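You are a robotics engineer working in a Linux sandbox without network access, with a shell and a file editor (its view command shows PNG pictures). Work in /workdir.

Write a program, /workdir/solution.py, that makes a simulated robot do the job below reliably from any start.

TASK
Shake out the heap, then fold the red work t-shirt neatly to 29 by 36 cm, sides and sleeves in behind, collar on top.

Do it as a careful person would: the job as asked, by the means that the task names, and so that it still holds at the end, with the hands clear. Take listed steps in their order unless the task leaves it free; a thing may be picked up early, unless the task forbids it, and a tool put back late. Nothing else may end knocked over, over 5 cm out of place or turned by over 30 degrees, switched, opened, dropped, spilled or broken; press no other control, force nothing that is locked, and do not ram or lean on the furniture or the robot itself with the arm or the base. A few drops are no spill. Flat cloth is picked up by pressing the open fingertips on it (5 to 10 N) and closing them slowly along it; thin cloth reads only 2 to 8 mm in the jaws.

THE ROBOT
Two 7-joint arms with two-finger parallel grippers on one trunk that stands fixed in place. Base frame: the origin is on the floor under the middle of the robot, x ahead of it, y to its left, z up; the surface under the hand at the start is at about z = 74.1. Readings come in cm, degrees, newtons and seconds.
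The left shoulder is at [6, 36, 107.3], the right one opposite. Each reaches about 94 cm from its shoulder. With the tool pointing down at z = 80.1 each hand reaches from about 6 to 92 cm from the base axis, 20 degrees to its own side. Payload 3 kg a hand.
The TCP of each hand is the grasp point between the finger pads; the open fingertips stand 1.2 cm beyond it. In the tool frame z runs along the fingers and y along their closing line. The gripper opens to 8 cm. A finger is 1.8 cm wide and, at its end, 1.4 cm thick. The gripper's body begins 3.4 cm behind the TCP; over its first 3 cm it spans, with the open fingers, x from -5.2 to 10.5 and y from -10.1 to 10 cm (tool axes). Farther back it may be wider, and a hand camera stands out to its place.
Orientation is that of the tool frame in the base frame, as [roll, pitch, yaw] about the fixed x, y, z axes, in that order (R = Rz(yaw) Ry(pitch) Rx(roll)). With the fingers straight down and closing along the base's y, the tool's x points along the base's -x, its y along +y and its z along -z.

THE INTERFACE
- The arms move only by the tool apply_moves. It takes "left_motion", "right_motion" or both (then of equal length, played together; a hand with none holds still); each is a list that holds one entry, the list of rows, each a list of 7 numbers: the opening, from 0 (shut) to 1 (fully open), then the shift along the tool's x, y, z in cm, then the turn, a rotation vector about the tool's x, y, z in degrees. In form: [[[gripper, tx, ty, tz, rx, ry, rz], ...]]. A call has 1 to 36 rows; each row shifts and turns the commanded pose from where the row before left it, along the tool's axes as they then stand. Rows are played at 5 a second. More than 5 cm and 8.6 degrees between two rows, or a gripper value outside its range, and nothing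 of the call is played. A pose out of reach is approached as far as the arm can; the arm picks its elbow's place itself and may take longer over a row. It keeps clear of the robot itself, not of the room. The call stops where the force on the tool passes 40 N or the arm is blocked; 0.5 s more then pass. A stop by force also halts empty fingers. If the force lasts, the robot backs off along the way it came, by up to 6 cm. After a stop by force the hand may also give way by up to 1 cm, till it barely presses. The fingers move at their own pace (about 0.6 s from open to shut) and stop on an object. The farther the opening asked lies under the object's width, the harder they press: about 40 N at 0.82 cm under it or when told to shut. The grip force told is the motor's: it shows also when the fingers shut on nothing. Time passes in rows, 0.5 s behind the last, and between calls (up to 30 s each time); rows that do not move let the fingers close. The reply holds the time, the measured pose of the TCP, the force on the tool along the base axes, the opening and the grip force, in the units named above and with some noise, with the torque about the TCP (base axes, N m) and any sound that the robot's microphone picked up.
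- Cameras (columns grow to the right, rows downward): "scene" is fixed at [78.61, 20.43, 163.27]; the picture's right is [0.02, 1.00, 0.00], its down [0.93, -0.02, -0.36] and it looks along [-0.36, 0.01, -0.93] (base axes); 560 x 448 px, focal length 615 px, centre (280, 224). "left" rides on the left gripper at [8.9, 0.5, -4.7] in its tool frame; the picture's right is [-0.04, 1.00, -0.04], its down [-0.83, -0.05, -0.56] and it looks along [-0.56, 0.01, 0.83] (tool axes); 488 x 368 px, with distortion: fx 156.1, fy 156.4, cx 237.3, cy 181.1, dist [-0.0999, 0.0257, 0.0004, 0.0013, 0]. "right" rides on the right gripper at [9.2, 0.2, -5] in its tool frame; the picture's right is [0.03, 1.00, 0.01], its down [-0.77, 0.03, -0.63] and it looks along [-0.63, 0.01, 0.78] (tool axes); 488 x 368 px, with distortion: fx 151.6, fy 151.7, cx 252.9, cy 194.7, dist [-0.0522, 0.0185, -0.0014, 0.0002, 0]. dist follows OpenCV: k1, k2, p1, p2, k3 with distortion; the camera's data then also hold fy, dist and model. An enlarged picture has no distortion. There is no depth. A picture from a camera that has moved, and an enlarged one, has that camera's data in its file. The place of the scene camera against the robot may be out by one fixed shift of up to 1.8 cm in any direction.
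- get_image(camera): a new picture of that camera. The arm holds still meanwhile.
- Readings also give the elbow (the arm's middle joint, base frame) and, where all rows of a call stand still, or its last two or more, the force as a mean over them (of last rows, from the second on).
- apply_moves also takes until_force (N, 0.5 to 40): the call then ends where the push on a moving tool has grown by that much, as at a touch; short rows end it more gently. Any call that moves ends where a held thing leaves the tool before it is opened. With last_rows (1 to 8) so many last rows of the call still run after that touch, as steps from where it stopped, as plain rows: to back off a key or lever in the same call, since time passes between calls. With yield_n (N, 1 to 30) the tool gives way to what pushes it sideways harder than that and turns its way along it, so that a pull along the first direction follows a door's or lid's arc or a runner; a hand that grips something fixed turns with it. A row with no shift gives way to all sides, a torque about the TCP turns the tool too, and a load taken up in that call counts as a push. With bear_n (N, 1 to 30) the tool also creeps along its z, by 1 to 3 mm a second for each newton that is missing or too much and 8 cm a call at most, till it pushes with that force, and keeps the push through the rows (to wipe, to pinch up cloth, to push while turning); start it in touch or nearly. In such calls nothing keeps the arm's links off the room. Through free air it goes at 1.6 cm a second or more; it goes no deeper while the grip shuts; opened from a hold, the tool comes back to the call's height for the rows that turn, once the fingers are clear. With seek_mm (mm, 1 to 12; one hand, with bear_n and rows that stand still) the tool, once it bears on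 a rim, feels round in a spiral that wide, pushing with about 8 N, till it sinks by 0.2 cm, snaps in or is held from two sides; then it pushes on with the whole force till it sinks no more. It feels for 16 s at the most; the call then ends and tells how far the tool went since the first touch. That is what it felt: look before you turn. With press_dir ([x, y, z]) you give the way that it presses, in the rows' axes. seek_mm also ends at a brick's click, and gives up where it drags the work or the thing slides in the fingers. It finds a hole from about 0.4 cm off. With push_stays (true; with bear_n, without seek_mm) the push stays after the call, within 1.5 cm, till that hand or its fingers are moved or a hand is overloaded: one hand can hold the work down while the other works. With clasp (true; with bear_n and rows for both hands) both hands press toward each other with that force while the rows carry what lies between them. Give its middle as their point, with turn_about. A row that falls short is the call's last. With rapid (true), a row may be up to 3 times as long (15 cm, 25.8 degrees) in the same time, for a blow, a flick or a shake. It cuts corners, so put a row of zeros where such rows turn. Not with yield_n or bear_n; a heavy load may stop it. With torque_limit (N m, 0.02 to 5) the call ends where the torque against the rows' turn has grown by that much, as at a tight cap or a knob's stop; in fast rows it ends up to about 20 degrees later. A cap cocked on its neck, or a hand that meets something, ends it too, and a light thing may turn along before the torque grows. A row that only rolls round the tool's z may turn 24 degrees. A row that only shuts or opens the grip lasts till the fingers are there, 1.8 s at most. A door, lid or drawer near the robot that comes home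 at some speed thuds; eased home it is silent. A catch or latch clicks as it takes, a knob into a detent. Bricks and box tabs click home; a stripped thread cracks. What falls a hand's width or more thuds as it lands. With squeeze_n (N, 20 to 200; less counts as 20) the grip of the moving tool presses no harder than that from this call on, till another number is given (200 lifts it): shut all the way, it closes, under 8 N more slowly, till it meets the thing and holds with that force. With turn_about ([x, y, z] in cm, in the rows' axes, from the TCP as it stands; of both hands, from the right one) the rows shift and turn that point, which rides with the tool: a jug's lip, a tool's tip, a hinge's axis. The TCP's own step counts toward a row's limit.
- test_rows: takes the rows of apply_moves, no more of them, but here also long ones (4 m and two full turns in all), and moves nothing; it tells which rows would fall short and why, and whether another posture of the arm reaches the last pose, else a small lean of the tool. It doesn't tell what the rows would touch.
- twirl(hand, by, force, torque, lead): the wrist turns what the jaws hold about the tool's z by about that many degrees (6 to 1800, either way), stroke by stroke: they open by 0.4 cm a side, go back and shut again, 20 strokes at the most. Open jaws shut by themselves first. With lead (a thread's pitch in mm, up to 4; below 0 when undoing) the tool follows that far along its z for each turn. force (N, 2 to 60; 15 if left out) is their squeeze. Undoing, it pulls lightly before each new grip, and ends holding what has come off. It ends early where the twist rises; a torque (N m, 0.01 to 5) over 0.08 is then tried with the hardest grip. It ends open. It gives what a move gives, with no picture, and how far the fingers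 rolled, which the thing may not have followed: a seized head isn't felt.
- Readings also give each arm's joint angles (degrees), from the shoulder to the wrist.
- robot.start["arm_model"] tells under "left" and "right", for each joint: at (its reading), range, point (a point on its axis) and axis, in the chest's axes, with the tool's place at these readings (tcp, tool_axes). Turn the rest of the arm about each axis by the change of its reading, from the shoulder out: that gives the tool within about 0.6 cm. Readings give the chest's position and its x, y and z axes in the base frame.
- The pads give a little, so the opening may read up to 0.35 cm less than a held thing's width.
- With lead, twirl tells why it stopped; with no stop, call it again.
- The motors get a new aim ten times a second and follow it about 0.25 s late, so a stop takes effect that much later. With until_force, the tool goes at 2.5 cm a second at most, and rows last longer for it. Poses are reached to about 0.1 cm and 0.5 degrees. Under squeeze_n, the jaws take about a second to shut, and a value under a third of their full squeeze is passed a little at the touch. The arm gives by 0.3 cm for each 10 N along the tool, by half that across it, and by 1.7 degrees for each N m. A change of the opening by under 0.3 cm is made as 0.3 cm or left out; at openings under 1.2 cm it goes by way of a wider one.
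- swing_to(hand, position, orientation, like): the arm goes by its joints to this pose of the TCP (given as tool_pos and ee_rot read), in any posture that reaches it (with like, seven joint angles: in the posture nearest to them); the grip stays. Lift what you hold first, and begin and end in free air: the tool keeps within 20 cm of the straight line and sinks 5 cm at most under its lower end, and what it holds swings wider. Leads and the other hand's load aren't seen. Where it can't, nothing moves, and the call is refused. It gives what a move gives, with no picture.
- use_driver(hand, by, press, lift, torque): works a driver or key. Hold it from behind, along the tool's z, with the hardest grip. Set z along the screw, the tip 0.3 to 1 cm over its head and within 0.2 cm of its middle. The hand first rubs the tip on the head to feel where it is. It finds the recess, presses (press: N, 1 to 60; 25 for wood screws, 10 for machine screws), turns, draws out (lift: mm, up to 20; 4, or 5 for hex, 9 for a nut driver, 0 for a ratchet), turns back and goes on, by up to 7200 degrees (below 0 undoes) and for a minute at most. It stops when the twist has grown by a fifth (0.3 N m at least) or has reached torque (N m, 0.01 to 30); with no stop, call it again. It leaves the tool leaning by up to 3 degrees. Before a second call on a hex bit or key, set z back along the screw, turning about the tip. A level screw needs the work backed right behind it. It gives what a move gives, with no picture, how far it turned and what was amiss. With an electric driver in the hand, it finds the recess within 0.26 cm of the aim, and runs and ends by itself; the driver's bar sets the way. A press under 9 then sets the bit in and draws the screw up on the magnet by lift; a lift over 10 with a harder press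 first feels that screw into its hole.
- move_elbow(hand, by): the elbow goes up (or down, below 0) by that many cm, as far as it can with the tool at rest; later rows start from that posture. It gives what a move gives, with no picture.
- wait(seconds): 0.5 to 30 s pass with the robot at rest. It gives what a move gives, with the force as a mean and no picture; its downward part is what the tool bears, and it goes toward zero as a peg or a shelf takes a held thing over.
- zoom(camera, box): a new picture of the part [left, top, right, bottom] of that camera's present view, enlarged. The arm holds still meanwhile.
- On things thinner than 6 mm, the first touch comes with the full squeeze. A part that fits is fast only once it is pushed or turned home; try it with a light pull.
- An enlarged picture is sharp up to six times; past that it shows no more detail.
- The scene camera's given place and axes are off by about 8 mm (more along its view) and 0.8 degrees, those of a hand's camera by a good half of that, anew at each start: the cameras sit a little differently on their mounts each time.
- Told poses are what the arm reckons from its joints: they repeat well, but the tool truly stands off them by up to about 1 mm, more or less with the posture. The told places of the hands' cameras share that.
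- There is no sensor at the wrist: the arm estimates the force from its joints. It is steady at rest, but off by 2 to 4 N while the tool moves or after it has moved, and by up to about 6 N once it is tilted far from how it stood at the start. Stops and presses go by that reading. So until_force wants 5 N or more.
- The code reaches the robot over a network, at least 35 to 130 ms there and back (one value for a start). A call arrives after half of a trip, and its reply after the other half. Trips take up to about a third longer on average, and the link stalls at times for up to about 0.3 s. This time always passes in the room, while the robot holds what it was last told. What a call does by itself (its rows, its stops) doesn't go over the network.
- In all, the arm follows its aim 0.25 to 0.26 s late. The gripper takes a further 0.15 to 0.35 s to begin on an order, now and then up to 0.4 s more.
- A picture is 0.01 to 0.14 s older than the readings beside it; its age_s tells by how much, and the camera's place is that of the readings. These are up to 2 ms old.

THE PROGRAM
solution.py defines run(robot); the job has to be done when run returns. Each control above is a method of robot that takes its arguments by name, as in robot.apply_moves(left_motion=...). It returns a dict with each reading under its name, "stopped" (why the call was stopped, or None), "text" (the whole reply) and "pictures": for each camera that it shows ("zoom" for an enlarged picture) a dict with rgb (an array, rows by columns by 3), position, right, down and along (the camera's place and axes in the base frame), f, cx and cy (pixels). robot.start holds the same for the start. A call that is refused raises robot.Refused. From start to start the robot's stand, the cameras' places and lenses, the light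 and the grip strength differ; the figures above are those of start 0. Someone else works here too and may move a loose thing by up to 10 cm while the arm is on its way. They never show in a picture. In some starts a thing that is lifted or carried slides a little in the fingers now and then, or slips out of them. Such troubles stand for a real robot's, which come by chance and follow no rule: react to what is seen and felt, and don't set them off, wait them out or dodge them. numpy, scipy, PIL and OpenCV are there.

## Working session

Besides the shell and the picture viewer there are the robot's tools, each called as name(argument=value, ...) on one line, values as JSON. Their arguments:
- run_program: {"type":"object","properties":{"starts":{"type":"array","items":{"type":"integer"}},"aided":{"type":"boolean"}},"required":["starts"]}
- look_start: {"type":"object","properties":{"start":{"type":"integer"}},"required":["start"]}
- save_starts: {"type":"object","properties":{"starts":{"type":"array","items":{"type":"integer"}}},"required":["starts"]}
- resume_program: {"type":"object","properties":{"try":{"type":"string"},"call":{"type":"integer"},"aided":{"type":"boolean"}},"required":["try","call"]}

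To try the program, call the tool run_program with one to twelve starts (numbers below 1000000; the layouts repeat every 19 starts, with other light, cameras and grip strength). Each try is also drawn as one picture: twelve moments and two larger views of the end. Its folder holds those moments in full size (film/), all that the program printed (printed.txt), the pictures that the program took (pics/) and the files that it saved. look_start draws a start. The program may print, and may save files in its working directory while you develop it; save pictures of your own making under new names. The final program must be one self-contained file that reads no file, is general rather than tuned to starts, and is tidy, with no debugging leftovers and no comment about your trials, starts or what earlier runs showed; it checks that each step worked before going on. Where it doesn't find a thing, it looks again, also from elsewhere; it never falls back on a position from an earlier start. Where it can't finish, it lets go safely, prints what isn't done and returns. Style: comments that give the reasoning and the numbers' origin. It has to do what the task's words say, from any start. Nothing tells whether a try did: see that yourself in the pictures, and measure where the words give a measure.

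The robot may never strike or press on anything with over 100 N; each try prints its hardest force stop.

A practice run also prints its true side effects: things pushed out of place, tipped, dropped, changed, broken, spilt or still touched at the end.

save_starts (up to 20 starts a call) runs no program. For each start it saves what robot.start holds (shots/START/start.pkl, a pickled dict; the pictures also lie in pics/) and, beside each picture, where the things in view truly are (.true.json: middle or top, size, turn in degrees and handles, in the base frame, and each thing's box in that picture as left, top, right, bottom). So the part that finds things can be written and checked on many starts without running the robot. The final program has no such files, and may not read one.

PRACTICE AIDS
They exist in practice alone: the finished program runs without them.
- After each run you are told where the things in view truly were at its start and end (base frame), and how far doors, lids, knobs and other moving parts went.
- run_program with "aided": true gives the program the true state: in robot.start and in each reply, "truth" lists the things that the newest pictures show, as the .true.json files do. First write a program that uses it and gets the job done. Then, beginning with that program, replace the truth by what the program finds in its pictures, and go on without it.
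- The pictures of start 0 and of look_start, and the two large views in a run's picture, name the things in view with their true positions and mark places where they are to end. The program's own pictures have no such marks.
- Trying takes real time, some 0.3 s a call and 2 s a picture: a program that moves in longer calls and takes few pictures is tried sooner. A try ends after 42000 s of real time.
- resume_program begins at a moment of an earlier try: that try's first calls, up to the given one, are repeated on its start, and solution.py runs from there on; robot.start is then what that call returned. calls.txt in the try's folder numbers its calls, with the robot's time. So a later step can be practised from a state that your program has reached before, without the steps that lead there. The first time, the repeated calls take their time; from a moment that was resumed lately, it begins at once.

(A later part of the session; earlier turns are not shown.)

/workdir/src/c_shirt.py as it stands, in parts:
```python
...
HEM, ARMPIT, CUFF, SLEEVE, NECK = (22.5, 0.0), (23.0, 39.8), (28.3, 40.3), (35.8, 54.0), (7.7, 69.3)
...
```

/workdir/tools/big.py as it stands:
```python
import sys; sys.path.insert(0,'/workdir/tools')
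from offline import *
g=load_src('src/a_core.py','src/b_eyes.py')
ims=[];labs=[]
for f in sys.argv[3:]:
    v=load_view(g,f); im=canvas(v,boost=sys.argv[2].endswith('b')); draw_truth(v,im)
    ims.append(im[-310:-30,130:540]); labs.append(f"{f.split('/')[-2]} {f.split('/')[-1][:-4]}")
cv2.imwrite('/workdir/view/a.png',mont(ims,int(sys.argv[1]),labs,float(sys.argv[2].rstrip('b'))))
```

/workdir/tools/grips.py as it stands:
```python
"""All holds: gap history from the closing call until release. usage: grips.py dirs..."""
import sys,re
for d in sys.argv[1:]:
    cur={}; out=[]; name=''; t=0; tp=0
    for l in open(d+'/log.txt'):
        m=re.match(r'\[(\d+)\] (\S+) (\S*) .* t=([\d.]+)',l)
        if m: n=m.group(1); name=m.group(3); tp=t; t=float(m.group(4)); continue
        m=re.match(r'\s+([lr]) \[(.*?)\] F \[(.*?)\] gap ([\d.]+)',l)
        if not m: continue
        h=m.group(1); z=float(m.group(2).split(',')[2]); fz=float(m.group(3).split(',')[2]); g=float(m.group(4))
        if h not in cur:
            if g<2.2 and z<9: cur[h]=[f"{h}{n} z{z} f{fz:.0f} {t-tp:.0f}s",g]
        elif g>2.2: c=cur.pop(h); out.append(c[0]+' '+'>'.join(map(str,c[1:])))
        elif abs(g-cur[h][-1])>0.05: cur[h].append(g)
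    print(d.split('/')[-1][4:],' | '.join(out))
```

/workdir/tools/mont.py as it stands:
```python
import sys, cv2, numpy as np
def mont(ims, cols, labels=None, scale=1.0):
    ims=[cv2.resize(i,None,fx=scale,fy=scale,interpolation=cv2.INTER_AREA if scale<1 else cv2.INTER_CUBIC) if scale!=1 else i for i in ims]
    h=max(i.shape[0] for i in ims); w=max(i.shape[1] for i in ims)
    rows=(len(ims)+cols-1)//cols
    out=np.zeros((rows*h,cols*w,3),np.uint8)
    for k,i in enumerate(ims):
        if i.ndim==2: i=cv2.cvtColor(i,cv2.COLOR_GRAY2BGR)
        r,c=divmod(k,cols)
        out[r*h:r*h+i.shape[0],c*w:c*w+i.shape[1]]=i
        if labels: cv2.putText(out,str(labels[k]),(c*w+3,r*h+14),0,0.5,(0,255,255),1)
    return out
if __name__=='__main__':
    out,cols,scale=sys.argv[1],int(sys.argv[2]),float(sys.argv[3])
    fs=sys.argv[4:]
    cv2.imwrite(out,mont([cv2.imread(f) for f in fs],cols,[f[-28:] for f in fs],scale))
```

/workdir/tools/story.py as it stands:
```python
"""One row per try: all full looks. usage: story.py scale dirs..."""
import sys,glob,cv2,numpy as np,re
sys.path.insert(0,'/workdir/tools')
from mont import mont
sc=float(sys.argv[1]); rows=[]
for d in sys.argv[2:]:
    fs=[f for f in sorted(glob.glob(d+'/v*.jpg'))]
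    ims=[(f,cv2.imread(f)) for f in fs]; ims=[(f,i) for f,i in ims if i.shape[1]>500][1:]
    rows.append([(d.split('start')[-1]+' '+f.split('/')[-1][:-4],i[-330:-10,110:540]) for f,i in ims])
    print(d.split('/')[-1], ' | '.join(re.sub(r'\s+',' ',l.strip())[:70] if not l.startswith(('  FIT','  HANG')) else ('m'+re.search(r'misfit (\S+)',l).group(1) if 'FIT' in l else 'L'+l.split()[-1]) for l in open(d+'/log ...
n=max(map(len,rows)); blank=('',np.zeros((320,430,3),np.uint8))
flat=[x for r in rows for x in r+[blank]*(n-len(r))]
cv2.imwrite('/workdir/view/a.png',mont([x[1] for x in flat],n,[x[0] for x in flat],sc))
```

run_program(starts=[0,1,2,3,6,8,9,10,12,14,15,16], aided=true)

```text
start 0: the program ran to its end; ended at 292 s after 108 calls; force stops 0; side effects: none; picture: runs/010_start0/film.png
truly, at the start (base frame, cm): red work t-shirt middle [66.4, 26.1, 77.9], its own corners (two of the hem, then the upper outer ends) [[67.4, 33.2, 74.3], [67.1, 23.2, 74.3], [48.3, 28.9, 74.2], [73.8, 30.1, 74.2]], the middle of its top edge [60.5, 19.2, 74.3], 14% lying open
truly, at the end (base frame, cm): red work t-shirt middle [54.1, 28.3, 74.7], its own corners (two of the hem, then the upper outer ends) [[70.4, 35.2, 76.1], [41.4, 69.7, 74.3], [81.5, 40.9, 74.2], [38.0, -8.3, 76.5]], the middle of its top edge [68.2, 6.5, 74.3], 60% lying open
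real 3903

start 1: the program ran to its end; ended at 297 s after 110 calls; force stops 0; side effects: none; picture: runs/010_start1/film.png
truly, at the start (base frame, cm): red work t-shirt middle [62.9, 23.5, 78.0], its own corners (two of the hem, then the upper outer ends) [[63.1, 14.1, 74.0], [61.1, 24.7, 73.8], [74.9, 14.7, 74.8], [56.6, 17.0, 73.7]], the middle of its top edge [66.7, 34.2, 74.1], 12% lying open
truly, at the end (base frame, cm): red work t-shirt middle [50.2, 21.1, 74.2], its own corners (two of the hem, then the upper outer ends) [[42.5, -6.0, 73.8], [69.1, 12.4, 73.8], [42.4, 59.3, 74.4], [75.5, 2.7, 74.3]], the middle of its top edge [65.9, 39.6, 73.8], 56% lying open
real 4135

start 2: the program ran to its end; ended at 287 s after 108 calls; force stops 0; side effects: none; picture: runs/010_start2/film.png
truly, at the start (base frame, cm): red work t-shirt middle [69.9, 20.8, 78.2], its own corners (two of the hem, then the upper outer ends) [[70.5, 30.1, 74.2], [71.6, 19.5, 74.0], [58.7, 30.5, 75.0], [76.8, 26.7, 73.9]], the middle of its top edge [65.2, 10.4, 74.3], 12% lying open
truly, at the end (base frame, cm): red work t-shirt middle [54.1, 29.4, 76.6], its own corners (two of the hem, then the upper outer ends) [[63.2, 32.2, 74.0], [48.3, 6.5, 74.0], [56.0, 12.2, 73.9], [63.9, 39.1, 79.8]], the middle of its top edge [62.1, 38.9, 74.7], 19% lying open
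real 3897

start 3: the program ran to its end; ended at 338 s after 123 calls; force stops 0; side effects: none; picture: runs/010_start3/film.png
truly, at the start (base frame, cm): red work t-shirt middle [65.1, 18.0, 78.3], its own corners (two of the hem, then the upper outer ends) [[64.5, 8.6, 74.2], [63.4, 19.3, 74.0], [76.3, 8.2, 75.1], [58.2, 12.1, 74.0]], the middle of its top edge [69.8, 28.4, 74.3], 12% lying open
truly, at the end (base frame, cm): red work t-shirt middle [53.8, 23.9, 74.6], its own corners (two of the hem, then the upper outer ends) [[35.0, -10.6, 74.8], [68.3, 17.9, 74.8], [50.6, 43.8, 76.3], [78.6, 5.7, 74.0]], the middle of its top edge [73.4, 42.1, 74.1], 55% lying open
real 4353

start 6: the program ran to its end; ended at 245 s after 97 calls; force stops 0; side effects: none; picture: runs/010_start6/film.png
truly, at the start (base frame, cm): red work t-shirt middle [62.4, 23.7, 77.1], its own corners (two of the hem, then the upper outer ends) [[65.8, 32.1, 73.4], [67.6, 21.2, 73.3], [52.7, 27.9, 74.0], [72.7, 28.7, 73.2]], the middle of its top edge [54.0, 10.8, 73.7], 14% lying open
truly, at the end (base frame, cm): red work t-shirt middle [50.1, 24.3, 74.9], its own corners (two of the hem, then the upper outer ends) [[52.9, 26.6, 75.8], [58.5, 37.5, 76.2], [49.6, 12.1, 77.6], [58.5, 11.7, 73.7]], the middle of its top edge [40.5, 2.0, 73.6], 29% lying open
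real 3852

start 8: the program ran to its end; ended at 293 s after 109 calls; force stops 0; side effects: none; picture: runs/010_start8/film.png
truly, at the start (base frame, cm): red work t-shirt middle [64.4, 26.8, 78.3], its own corners (two of the hem, then the upper outer ends) [[64.0, 36.2, 74.2], [66.2, 25.7, 74.0], [52.2, 35.3, 75.0], [70.6, 33.4, 74.0]], the middle of its top edge [60.8, 16.0, 74.3], 12% lying open
truly, at the end (base frame, cm): red work t-shirt middle [41.4, 21.6, 75.2], its own corners (two of the hem, then the upper outer ends) [[69.2, 20.1, 74.0], [42.1, -6.3, 75.5], [35.6, -7.4, 77.3], [38.9, 62.0, 76.4]], the middle of its top edge [47.0, 27.7, 74.6], 39% lying open
real 4079

start 9: the program ran to its end; ended at 299 s after 106 calls; force stops 0; side effects: none; picture: runs/010_start9/film.png
truly, at the start (base frame, cm): red work t-shirt middle [67.9, 16.6, 79.2], its own corners (two of the hem, then the upper outer ends) [[68.8, 25.9, 75.1], [69.5, 15.2, 74.9], [57.0, 26.8, 76.0], [75.0, 22.3, 74.9]], the middle of its top edge [62.8, 6.4, 75.2], 12% lying open
truly, at the end (base frame, cm): red work t-shirt middle [53.8, 23.2, 75.5], its own corners (two of the hem, then the upper outer ends) [[69.1, 28.0, 77.1], [47.5, 65.8, 75.0], [84.8, 31.1, 75.8], [32.0, -11.0, 76.9]], the middle of its top edge [66.1, -0.8, 75.0], 60% lying open
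real 4129

start 10: the program ran to its end; ended at 281 s after 97 calls; force stops 0; side effects: none; picture: runs/010_start10/film.png
truly, at the start (base frame, cm): red work t-shirt middle [52.4, 36.6, 77.5], its own corners (two of the hem, then the upper outer ends) [[46.0, 41.0, 74.0], [51.5, 30.6, 74.8], [41.0, 39.4, 74.9], [61.8, 49.8, 73.7]], the middle of its top edge [57.1, 29.7, 73.9], 15% lying open
truly, at the end (base frame, cm): red work t-shirt middle [49.3, 37.3, 74.0], its own corners (two of the hem, then the upper outer ends) [[76.6, 9.9, 75.0], [34.6, -2.1, 73.8], [33.0, 50.9, 75.8], [79.1, 59.5, 75.0]], the middle of its top edge [43.0, 65.1, 73.8], 85% lying open
real 3612

start 12: the program ran to its end; ended at 276 s after 95 calls; force stops 0; side effects: none; picture: runs/010_start12/film.png
truly, at the start (base frame, cm): red work t-shirt middle [67.7, 19.2, 77.5], its own corners (two of the hem, then the upper outer ends) [[68.5, 28.5, 73.5], [69.3, 17.8, 73.3], [56.7, 29.2, 74.3], [74.7, 24.9, 73.2]], the middle of its top edge [62.7, 8.9, 73.6], 12% lying open
truly, at the end (base frame, cm): red work t-shirt middle [55.8, -1.6, 74.7], its own corners (two of the hem, then the upper outer ends) [[40.2, 12.9, 75.0], [69.2, 3.5, 73.3], [72.7, 2.7, 73.5], [50.1, 11.4, 73.4]], the middle of its top edge [57.5, 17.4, 74.3], 37% lying open
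real 2960

start 14: the program ran to its end; ended at 273 s after 100 calls; force stops 0; side effects: none; picture: runs/010_start14/film.png
truly, at the start (base frame, cm): red work t-shirt middle [60.6, 23.1, 77.8], its own corners (two of the hem, then the upper outer ends) [[63.2, 10.3, 74.0], [60.5, 23.6, 73.8], [72.7, 30.6, 74.5], [56.8, 13.5, 73.8]], the middle of its top edge [66.3, 34.5, 73.9], 12% lying open
truly, at the end (base frame, cm): red work t-shirt middle [53.9, 26.8, 74.3], its own corners (two of the hem, then the upper outer ends) [[64.9, 12.8, 76.2], [39.4, -11.3, 74.6], [81.5, 13.3, 74.6], [48.0, 53.8, 76.4]], the middle of its top edge [68.8, 46.8, 73.8], 54% lying open
real 3875

start 15: the program ran to its end; ended at 278 s after 107 calls; force stops 0; side effects: none; picture: runs/010_start15/film.png
truly, at the start (base frame, cm): red work t-shirt middle [53.9, 36.3, 78.0], its own corners (two of the hem, then the upper outer ends) [[56.0, 27.2, 74.0], [51.9, 37.1, 73.8], [67.4, 30.2, 74.8], [49.0, 28.7, 73.7]], the middle of its top edge [55.4, 47.6, 74.1], 12% lying open
truly, at the end (base frame, cm): red work t-shirt middle [46.3, 37.7, 74.2], its own corners (two of the hem, then the upper outer ends) [[55.2, 44.8, 74.4], [28.1, 76.6, 73.9], [74.4, 56.3, 74.3], [36.6, 3.4, 73.8]], the middle of its top edge [67.4, 19.9, 73.9], 66% lying open
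real 3795

start 16: the program ran to its end; ended at 292 s after 106 calls; force stops 0; side effects: none; picture: runs/010_start16/film.png
truly, at the start (base frame, cm): red work t-shirt middle [58.3, 38.4, 78.5], its own corners (two of the hem, then the upper outer ends) [[56.0, 47.5, 74.4], [60.3, 37.7, 74.3], [44.6, 44.3, 75.3], [63.0, 46.2, 74.2]], the middle of its top edge [57.0, 27.1, 74.5], 12% lying open
truly, at the end (base frame, cm): red work t-shirt middle [41.5, 39.3, 74.7], its own corners (two of the hem, then the upper outer ends) [[56.0, 48.9, 76.7], [23.3, 77.5, 74.3], [67.8, 56.2, 74.8], [35.7, 0.7, 75.9]], the middle of its top edge [59.5, 20.5, 74.5], 59% lying open
real 4097
```

```bash
cd /workdir && python tools/story.py 0.6 runs/010_start{0,1,2,3,6,12}
```

```text
010_start0 m2.96 | rope | L66.2 | stretch | m0.66 | rope | L76.2 | stretch | m0.36 | rope | L76.2 | stretch | m0.27 | rope | L76.8 | stretch
010_start1 m2.4 | rope | L75.8 | stretch | m1.91 | rope | L74.5 | stretch | m0.37 | rope | L77.5 | stretch | m0.31 | rope | L75.5 | stretch
010_start2 m2.56 | rope | L71.2 | stretch | m0.78 | rope | L76.2 | stretch | m0.59 | rope | L54.2 | m2.21 | rope | L51.8 | m2.0 | rope | L75.5 | stretch | MISHAP stopped in row 4 (right hand): the held thing left the tool; th
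010_start3 m2.22 | rope | L76.8 | stretch | m0.97 | rope | L80.0 | stretch | m0.49 | rope | L75.2 | stretch | m0.66 | spread | m0.99 | rope | L60.5 | stretch
010_start6 m2.29 | rope | L43.5 | m2.09 | rope | L48.0 | m1.89 | rope | MISHAP a hand fell short of its aim | m2.38 | rope | L63.0 | stretch | m0.79 | rope | L73.2 | stretch | MISHAP stopped in row 4 (right hand): the held thing left the tool; th
010_start12 m2.56 | rope | L69.0 | stretch | m0.38 | spread | m0.75 | far_fold | near_fold | half_fold
```

View /workdir/view/a.png

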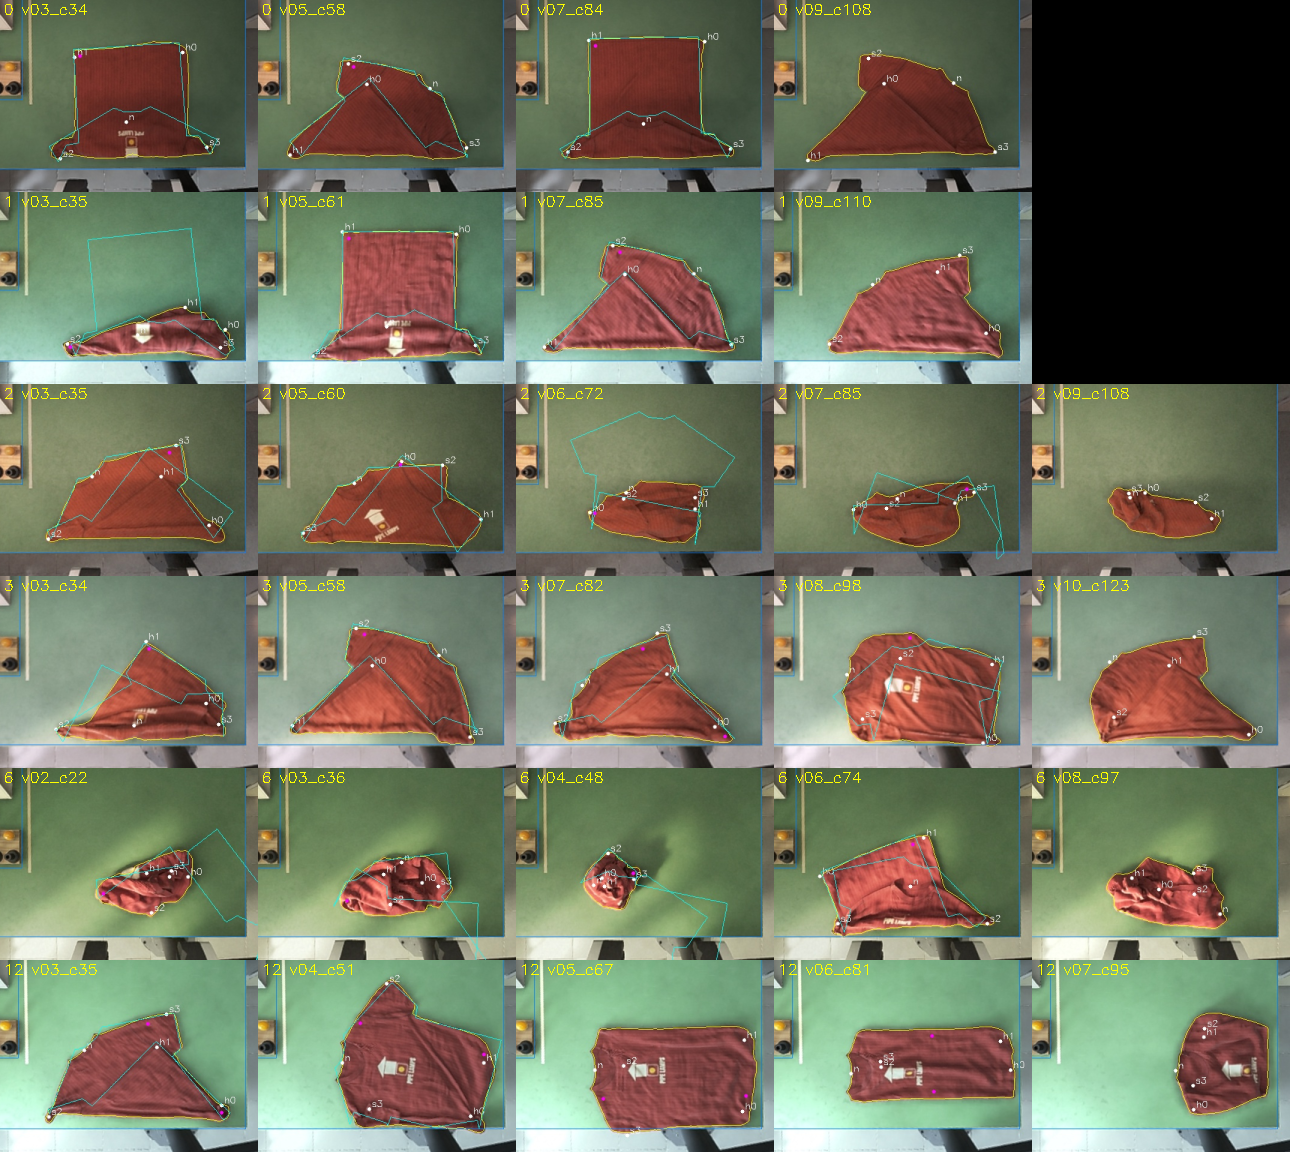

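```bash
cd /workdir && python tools/story.py 0.6 runs/010_start{8,9,10,14,15,16}; cp view/a.png view/b.png; python tools/big.py 2 1.5b runs/010_start12/v0[4567]*.pkl; grep -h "BOX [123]" runs/010_start12/log.txt
```

```text
010_start8 m2.54 | rope | L70.5 | stretch | m0.46 | rope | L75.2 | stretch | m0.41 | rope | L78.0 | stretch | m0.57 | rope | L74.8 | stretch
010_start9 m2.37 | rope | L67.8 | stretch | m0.71 | rope | L71.5 | stretch | MISHAP the right hand holds no cloth | m2.46 | rope | L73.2 | stretch | m0.29 | rope | L71.8 | stretch
010_start10 m2.27 | rope | L70.2 | stretch | m0.59 | rope | L76.2 | stretch | m0.49 | rope | L76.2 | stretch | m0.53 | spread
010_start14 m2.47 | rope | L69.5 | stretch | m0.97 | rope | L76.0 | stretch | m0.41 | spread | m1.01 | rope | L63.2 | stretch
010_start15 m2.29 | rope | L76.0 | stretch | m1.09 | rope | L78.8 | stretch | m0.41 | rope | L74.8 | stretch | m1.76 | rope | L78.0 | stretch
010_start16 m2.56 | rope | L68.2 | stretch | m0.52 | rope | L73.8 | stretch | m0.3 | rope | L72.8 | stretch | m0.23 | rope | L74.2 | stretch
  BOX 1 [20.6 36.6] [-0.  1.] [43.6 68.9] fill 0.9
  BOX 2 [27.  37.1] [-0.  1.] [30.  69.9] fill 0.93
  BOX 3 [27.1 23. ] [0. 1.] [42.2 38. ] fill 0.83
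```

View /workdir/view/b.png

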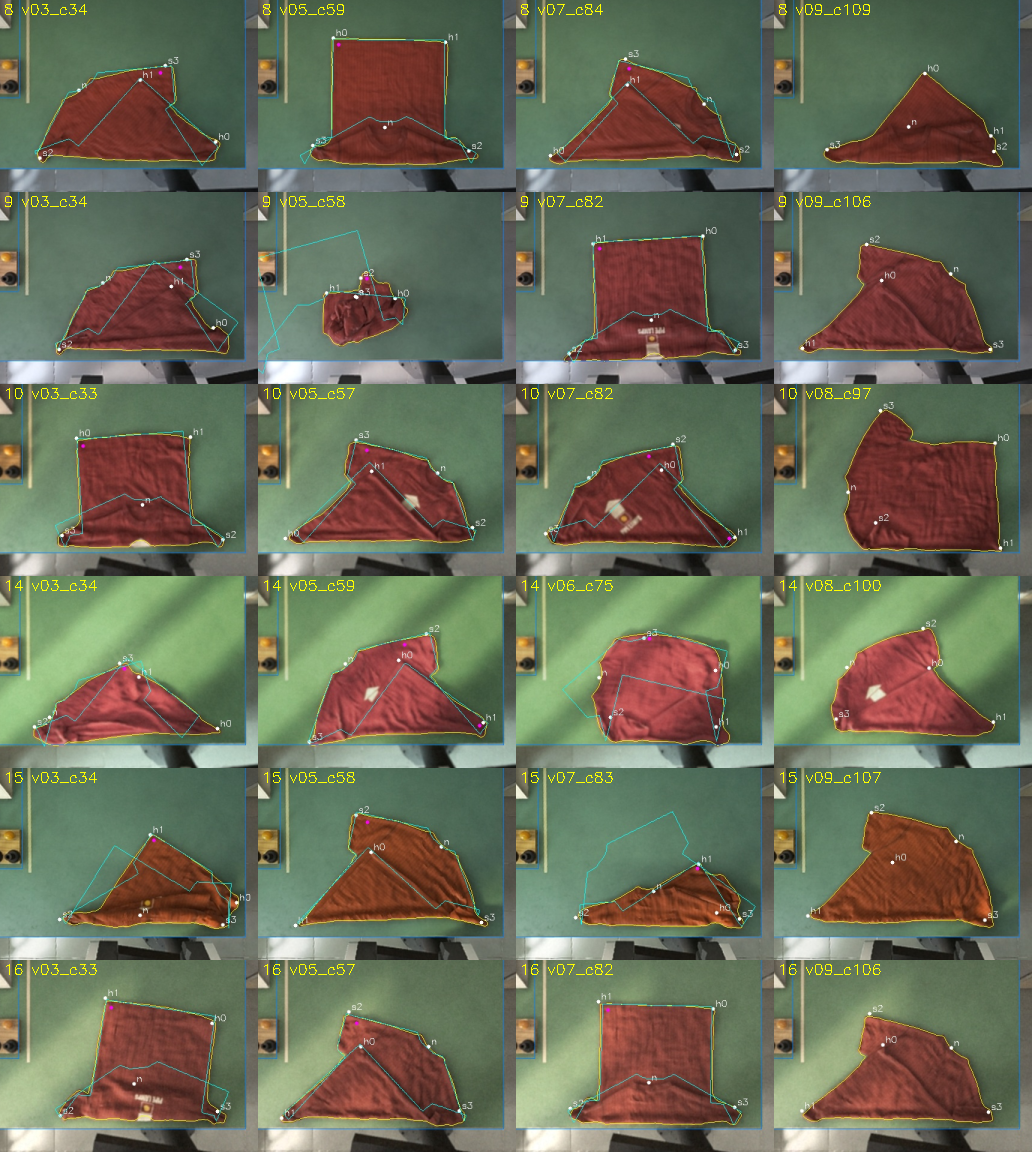

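View /workdir/view/a.png

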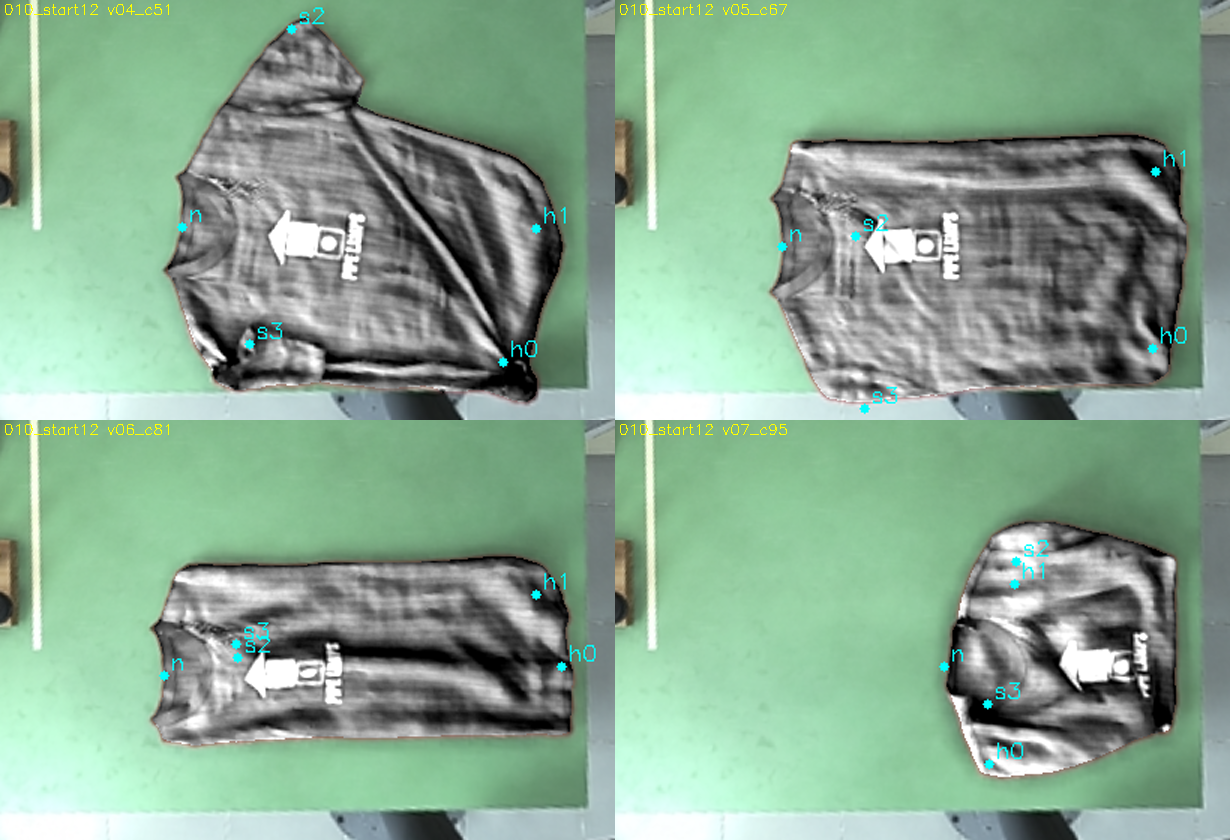

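```bash
cd /workdir
for s in 3 10 12 14; do echo == $s; awk '/^ACT spread/{f=1} f&&/VIEW/{exit} f' runs/010_start$s/log.txt | grep -v "LAY" | grep -A3 -E "hang/play|lay/play|TAUT" | grep -v "^--" | cut -c1-175; done; grep -B8 "fell short" runs/010_start6/log.txt | cut -c1-200; python tools/grips.py runs/010_start{2,6,9}
```

```text
== 3
[90] apply_moves step/spread/hang/play [11, 11] {'rapid': True} t=249.6 real=3383 
      l [22.0, 66.2, 68.0] F [0.2, 0.0, -2.1] gap 0.32 q [-3, -18, 0, 102, 0, 56, 0]
      r [22.0, 17.9, 68.0] F [-0.3, -1.1, -1.5] gap 0.41 q [30, -18, 0, 102, 0, 55, 0]
      T {'c': [[24.7, 22.7, 68.6], [21.4, 15.6, 36.7], [19.9, 54.4, 8.5], [28.2, 65.2, 62.1]], 'neck': [19.8, 71.4, 41.5], 'open': 0.14, 'top': 70.0}
[91] apply_moves step/spread/hang/play [16, 16] {'until_force': 6} t=252.6 real=3421 STOP stopped in row 12 (left hand): the force on the tool changed by as much as was asked;
      l [22.0, 71.1, 68.0] F [0.0, -4.5, -1.1] gap 0.32 q [-4, -16, -5, 100, 2, 56, -5]
      r [22.0, 13.1, 67.9] F [0.6, 3.5, -1.8] gap 0.49 q [29, -23, -2, 106, 2, 56, -4]
      T {'c': [[22.4, 17.9, 69.3], [16.6, 15.5, 33.6], [23.2, 54.4, 9.6], [27.4, 69.8, 61.7]], 'neck': [25.2, 74.2, 40.8], 'open': 0.15, 'top': 70.0}
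  TAUT 48.4 58.0
[92] apply_moves step/spread/hang/play [9, 9] {'rapid': True} t=255.1 real=3452 
      l [22.0, 70.0, 68.1] F [0.4, -1.3, -2.0] gap 0.32 q [-5, -17, -2, 101, -1, 55, 0]
      r [22.0, 13.8, 68.1] F [-0.5, 1.0, -1.8] gap 0.43 q [26, -22, 0, 105, 0, 56, 0]
      T {'c': [[22.5, 18.4, 69.3], [19.1, 15.2, 33.3], [22.8, 54.7, 9.4], [27.2, 69.1, 61.5]], 'neck': [26.0, 73.6, 41.0], 'open': 0.14, 'top': 70.2}
[93] apply_moves step/spread/lay/play [27, 27] {'rapid': True} t=261.3 real=3544 
      l [4.3, 66.3, 2.1] F [0.8, -2.7, 0.6] gap 0.32 q [-9, 19, 0, 157, 1, 3, 0]
      r [3.1, 9.8, 2.2] F [1.9, -0.2, -0.6] gap 0.38 q [41, 17, 0, 159, 1, 2, -1]
      T {'c': [[3.7, 14.8, 3.4], [33.4, 11.5, 0.7], [35.9, 49.7, 0.1], [10.1, 66.5, 1.3]], 'neck': [29.3, 71.9, 0.2], 'open': 0.71, 'top': 3.9}
== 10
[89] apply_moves step/spread/hang/play [11, 11] {'rapid': True} t=255.9 real=3378 
      l [22.0, 65.0, 68.0] F [-1.2, -1.4, -2.8] gap 0.32 q [-22, -41, -5, 120, -6, 61, 5]
      r [22.0, 19.0, 68.1] F [-0.2, -1.4, 4.1] gap 0.38 q [39, 3, 8, 78, 0, 58, 0]
      T {'c': [[29.7, 15.2, 27.2], [21.9, 18.7, 66.0], [25.7, 61.3, 58.8], [25.6, 64.1, 9.3]], 'neck': [23.7, 74.0, 45.3], 'open': 0.13, 'top': 69.8}
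[90] apply_moves step/spread/hang/play [18, 18] {'until_force': 6} t=258.9 real=3415 STOP stopped in row 12 (right hand): the force on the tool changed by as much as was asked
      l [22.0, 69.9, 68.0] F [-0.1, -3.5, -2.0] gap 0.35 q [-22, -39, -10, 118, -6, 60, 0]
      r [22.0, 14.1, 68.0] F [-0.3, 3.2, 1.1] gap 0.38 q [36, -1, 6, 85, 3, 56, -5]
      T {'c': [[26.0, 15.2, 26.5], [21.9, 13.9, 65.9], [27.2, 63.8, 61.3], [23.3, 61.8, 9.9]], 'neck': [25.7, 76.2, 44.4], 'open': 0.09, 'top': 69.7}
  TAUT 46.0 55.7
[91] apply_moves step/spread/hang/play [9, 9] {'rapid': True} t=261.5 real=3450 
      l [21.9, 69.0, 68.1] F [0.3, -0.6, -2.6] gap 0.32 q [-24, -39, -7, 118, -9, 60, 6]
      r [21.9, 15.0, 68.0] F [0.5, 0.8, 2.2] gap 0.38 q [35, 0, 9, 83, 0, 57, 0]
      T {'c': [[26.2, 13.8, 26.3], [21.8, 14.8, 65.9], [27.3, 63.5, 60.9], [23.5, 62.0, 10.0]], 'neck': [25.5, 76.1, 44.5], 'open': 0.1, 'top': 69.7}
[92] apply_moves step/spread/lay/play [28, 28] {'rapid': True} t=267.9 real=3550 
      l [4.0, 64.2, 2.2] F [0.1, -0.5, -0.5] gap 0.32 q [-65, 18, 34, 173, 50, -14, -39]
      r [2.8, 9.8, 2.3] F [-0.9, 3.3, 1.9] gap 0.35 q [44, 25, 4, 141, -8, 12, 6]
      T {'c': [[45.6, 10.2, 1.4], [1.8, 8.7, 0.8], [11.7, 61.0, 2.4], [59.2, 57.9, 1.4]], 'neck': [25.3, 71.6, 0.2], 'open': 0.84, 'top': 2.9}
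== 12
[43] apply_moves step/spread/hang/play [12, 12] {'rapid': True} t=120.9 real=1425 
      l [21.9, 65.1, 67.9] F [-0.8, -0.6, -1.9] gap 0.34 q [0, -22, -4, 107, -2, 54, 1]
      r [22.3, 19.1, 67.8] F [-0.1, -1.1, 2.0] gap 0.63 q [31, -19, 1, 104, 1, 54, -1]
      T {'c': [[25.0, 19.1, 66.2], [17.7, 24.8, 33.7], [21.7, 56.4, 7.4], [25.8, 60.9, 62.7]], 'neck': [22.1, 71.8, 41.8], 'open': 0.11, 'top': 70.7}
[44] apply_moves step/spread/hang/play [18, 18] {'until_force': 6} t=123.1 real=1456 STOP stopped in row 8 (right hand): the force on the tool changed by as much as was asked;
      l [21.9, 68.2, 67.8] F [-1.5, -2.6, -3.2] gap 0.36 q [0, -20, -6, 106, -1, 54, -2]
      r [22.3, 16.1, 67.8] F [0.1, 2.0, -0.7] gap 0.63 q [31, -22, 0, 107, 2, 55, -4]
      T {'c': [[25.1, 17.0, 65.6], [16.1, 15.2, 32.2], [23.6, 56.1, 7.8], [26.1, 63.6, 63.4]], 'neck': [23.6, 73.3, 41.3], 'open': 0.1, 'top': 70.1}
  TAUT 46.2 52.1
[45] apply_moves step/spread/hang/play [9, 9] {'rapid': True} t=125.6 real=1510 
      l [22.0, 67.1, 68.1] F [-1.5, -2.5, -1.4] gap 0.34 q [0, -21, -4, 106, -3, 54, 2]
      r [22.0, 16.9, 68.1] F [0.1, 0.6, 0.3] gap 0.61 q [28, -22, 2, 106, 2, 55, -1]
      T {'c': [[24.8, 17.7, 66.0], [14.7, 15.5, 32.5], [24.0, 56.0, 7.9], [26.1, 63.2, 62.9]], 'neck': [23.6, 73.0, 41.7], 'open': 0.1, 'top': 70.4}
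[46] apply_moves step/spread/lay/play [28, 28] {'rapid': True} t=131.8 real=1650 
      l [4.0, 60.1, 2.3] F [0.8, -1.5, 1.0] gap 0.34 q [-4, 18, 0, 161, 1, 0, 0]
      r [2.8, 10.0, 2.3] F [1.2, 1.1, 1.3] gap 0.61 q [44, 19, 0, 160, -5, 0, 4]
      T {'c': [[5.4, 9.8, 0.6], [27.5, 8.1, 0.2], [60.6, 48.6, 0.6], [7.7, 56.6, 2.2]], 'neck': [27.5, 67.1, 0.2], 'open': 0.78, 'top': 3.9}
== 14
[67] apply_moves step/spread/hang/play [11, 11] {'rapid': True} t=180.4 real=2339 
      l [22.0, 64.1, 67.9] F [0.4, -0.7, -1.5] gap 0.41 q [0, -23, -3, 107, -2, 56, 1]
      r [21.7, 20.2, 67.9] F [-1.1, 1.0, -0.7] gap 0.41 q [36, -15, -1, 100, -1, 55, 0]
      T {'c': [[15.7, 33.6, 30.3], [22.6, 20.2, 65.0], [26.6, 62.3, 59.2], [21.9, 58.1, 7.3]], 'neck': [24.8, 71.3, 42.5], 'open': 0.11, 'top': 69.0}
[68] apply_moves step/spread/hang/play [20, 20] {'until_force': 6} t=183.7 real=2410 STOP stopped in row 14 (left hand): the force on the tool changed by as much as was asked;
      l [22.1, 69.8, 67.8] F [0.9, -3.8, -0.9] gap 0.52 q [0, -21, -8, 105, 0, 56, -5]
      r [21.8, 14.6, 67.8] F [-1.1, 4.4, -0.6] gap 0.41 q [35, -21, -4, 105, 1, 56, -4]
      T {'c': [[16.1, 32.0, 33.9], [22.7, 15.0, 64.8], [26.6, 66.8, 59.4], [21.4, 56.1, 8.6]], 'neck': [24.9, 73.5, 41.8], 'open': 0.1, 'top': 68.8}
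  TAUT 44.0 55.2
[69] apply_moves step/spread/hang/play [9, 9] {'rapid': True} t=186.2 real=2459 
      l [21.9, 68.6, 68.1] F [0.8, -1.9, 0.0] gap 0.44 q [-3, -22, -4, 106, -3, 56, 2]
      r [22.0, 15.4, 68.2] F [0.0, 3.4, -0.6] gap 0.41 q [33, -20, -2, 104, -1, 55, 1]
      T {'c': [[16.5, 31.0, 32.7], [23.0, 15.6, 65.2], [26.3, 66.8, 59.2], [21.7, 56.6, 8.6]], 'neck': [24.4, 73.7, 42.0], 'open': 0.1, 'top': 69.2}
[70] apply_moves step/spread/lay/play [28, 28] {'rapid': True} t=192.6 real=2629 
      l [4.0, 63.2, 2.2] F [3.6, -0.7, 0.0] gap 0.44 q [-8, 17, 0, 162, 3, 0, -2]
      r [3.1, 10.1, 2.4] F [0.4, 2.3, 2.5] gap 0.41 q [44, 18, -1, 159, 3, 2, -2]
      T {'c': [[30.8, 19.0, 0.1], [3.7, 9.1, 0.1], [11.3, 62.7, 1.2], [44.4, 48.9, 0.1]], 'neck': [27.7, 67.5, 0.1], 'open': 0.61, 'top': 3.0}
[41] apply_moves step/rope/pinch/play [1] {} t=94.5 real=1113 
      l [14.9, 65.1, 2.4] F [1.5, 3.6, 11.8] gap 5.04 q [-6, 24, -1, 146, 2, 8, -77]
[42] apply_moves step/rope/pinch/play [5] {} t=101.7 real=1276 
      l [15.0, 65.1, 2.4] F [1.3, 2.5, 11.8] gap 0.86 q [-7, 24, 0, 146, 2, 8, -78]
      T {'c': [[22.3, 34.0, 0.5], [26.0, 50.2, 2.1], [13.8, 47.8, 4.7], [21.0, 27.2, 0.0]], 'neck': [31.0, 42.4, 1.6], 'open': 0.26, 'top': 6.2}
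[43] apply_moves step/rope/play [19] {'rapid': True} t=107.8 real=1391 
      l [26.6, 33.6, 91.4] F [0.4, -0.3, -2.1] gap 0.73 q [5, 0, 19, 58, 1, 59, 0]
      T {'c': [[33.7, 32.5, 56.2], [33.3, 36.1, 71.9], [31.3, 24.1, 80.2], [27.7, 25.4, 40.8]], 'neck': [37.0, 39.1, 60.1], 'open': 0.08, 'top': 93.8}
MISHAP a hand fell short of its aim
start2 l15 z1.6 f13 7s 0.87>0.65 | r26 z1.8 f9 4s 0.87>0.8 | l40 z1.5 f5 8s 0.68>0.38 | r51 z1.8 f9 8s 0.84>0.49 | l65 z1.5 f6 8s 0.72>0.42 | l78 z1.8 f10 4s 0.65>0.53 | l90 z1.5 f6 8s 0.68>0.61 | r101 z1.6 f9 8s 0.87>0.0
start6 l15 z2.2 f11 3s 0.86>0.75 | l29 z2.5 f6 2s 1.07>1.01 | l42 z2.4 f12 7s 0.86>0.73 | l54 z1.5 f4 4s 0.96>0.86 | r65 z1.4 f5 8s 0.6>0.65>0.57 | l79 z1.5 f5 3s 0.34 | r90 z1.6 f9 7s 0.7>0.0
start9 l14 z1.5 f8 8s 0.83>0.67>0.8>0.74 | r25 z2.0 f9 2s 0.74>0.67 | l39 z1.5 f3 8s 0.61>0.38 | r50 z1.9 f10 7s 0.74>0.58>0.0 | l63 z1.5 f4 8s 0.7 | r73 z1.5 f8 8s 0.51 | l87 z1.5 f3 3s 0.35 | r97 z1.5 f4 8s 0.61>0.38
```

```bash
cd /workdir && python tools/mont.py view/a.png 5 0.95 runs/010_start0/v0[26]*.jpg runs/010_start1/v0[28]*.jpg runs/010_start2/v0[24]*.jpg runs/010_start8/v0[248]*.jpg runs/010_start9/v0[24]*.jpg runs/010_start15/v06*.jpg runs/010_start16/v06*.jpg runs/008_start2/v04*.jpg runs/008_start11/v05*.jpg
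```

```text
(no output)
```

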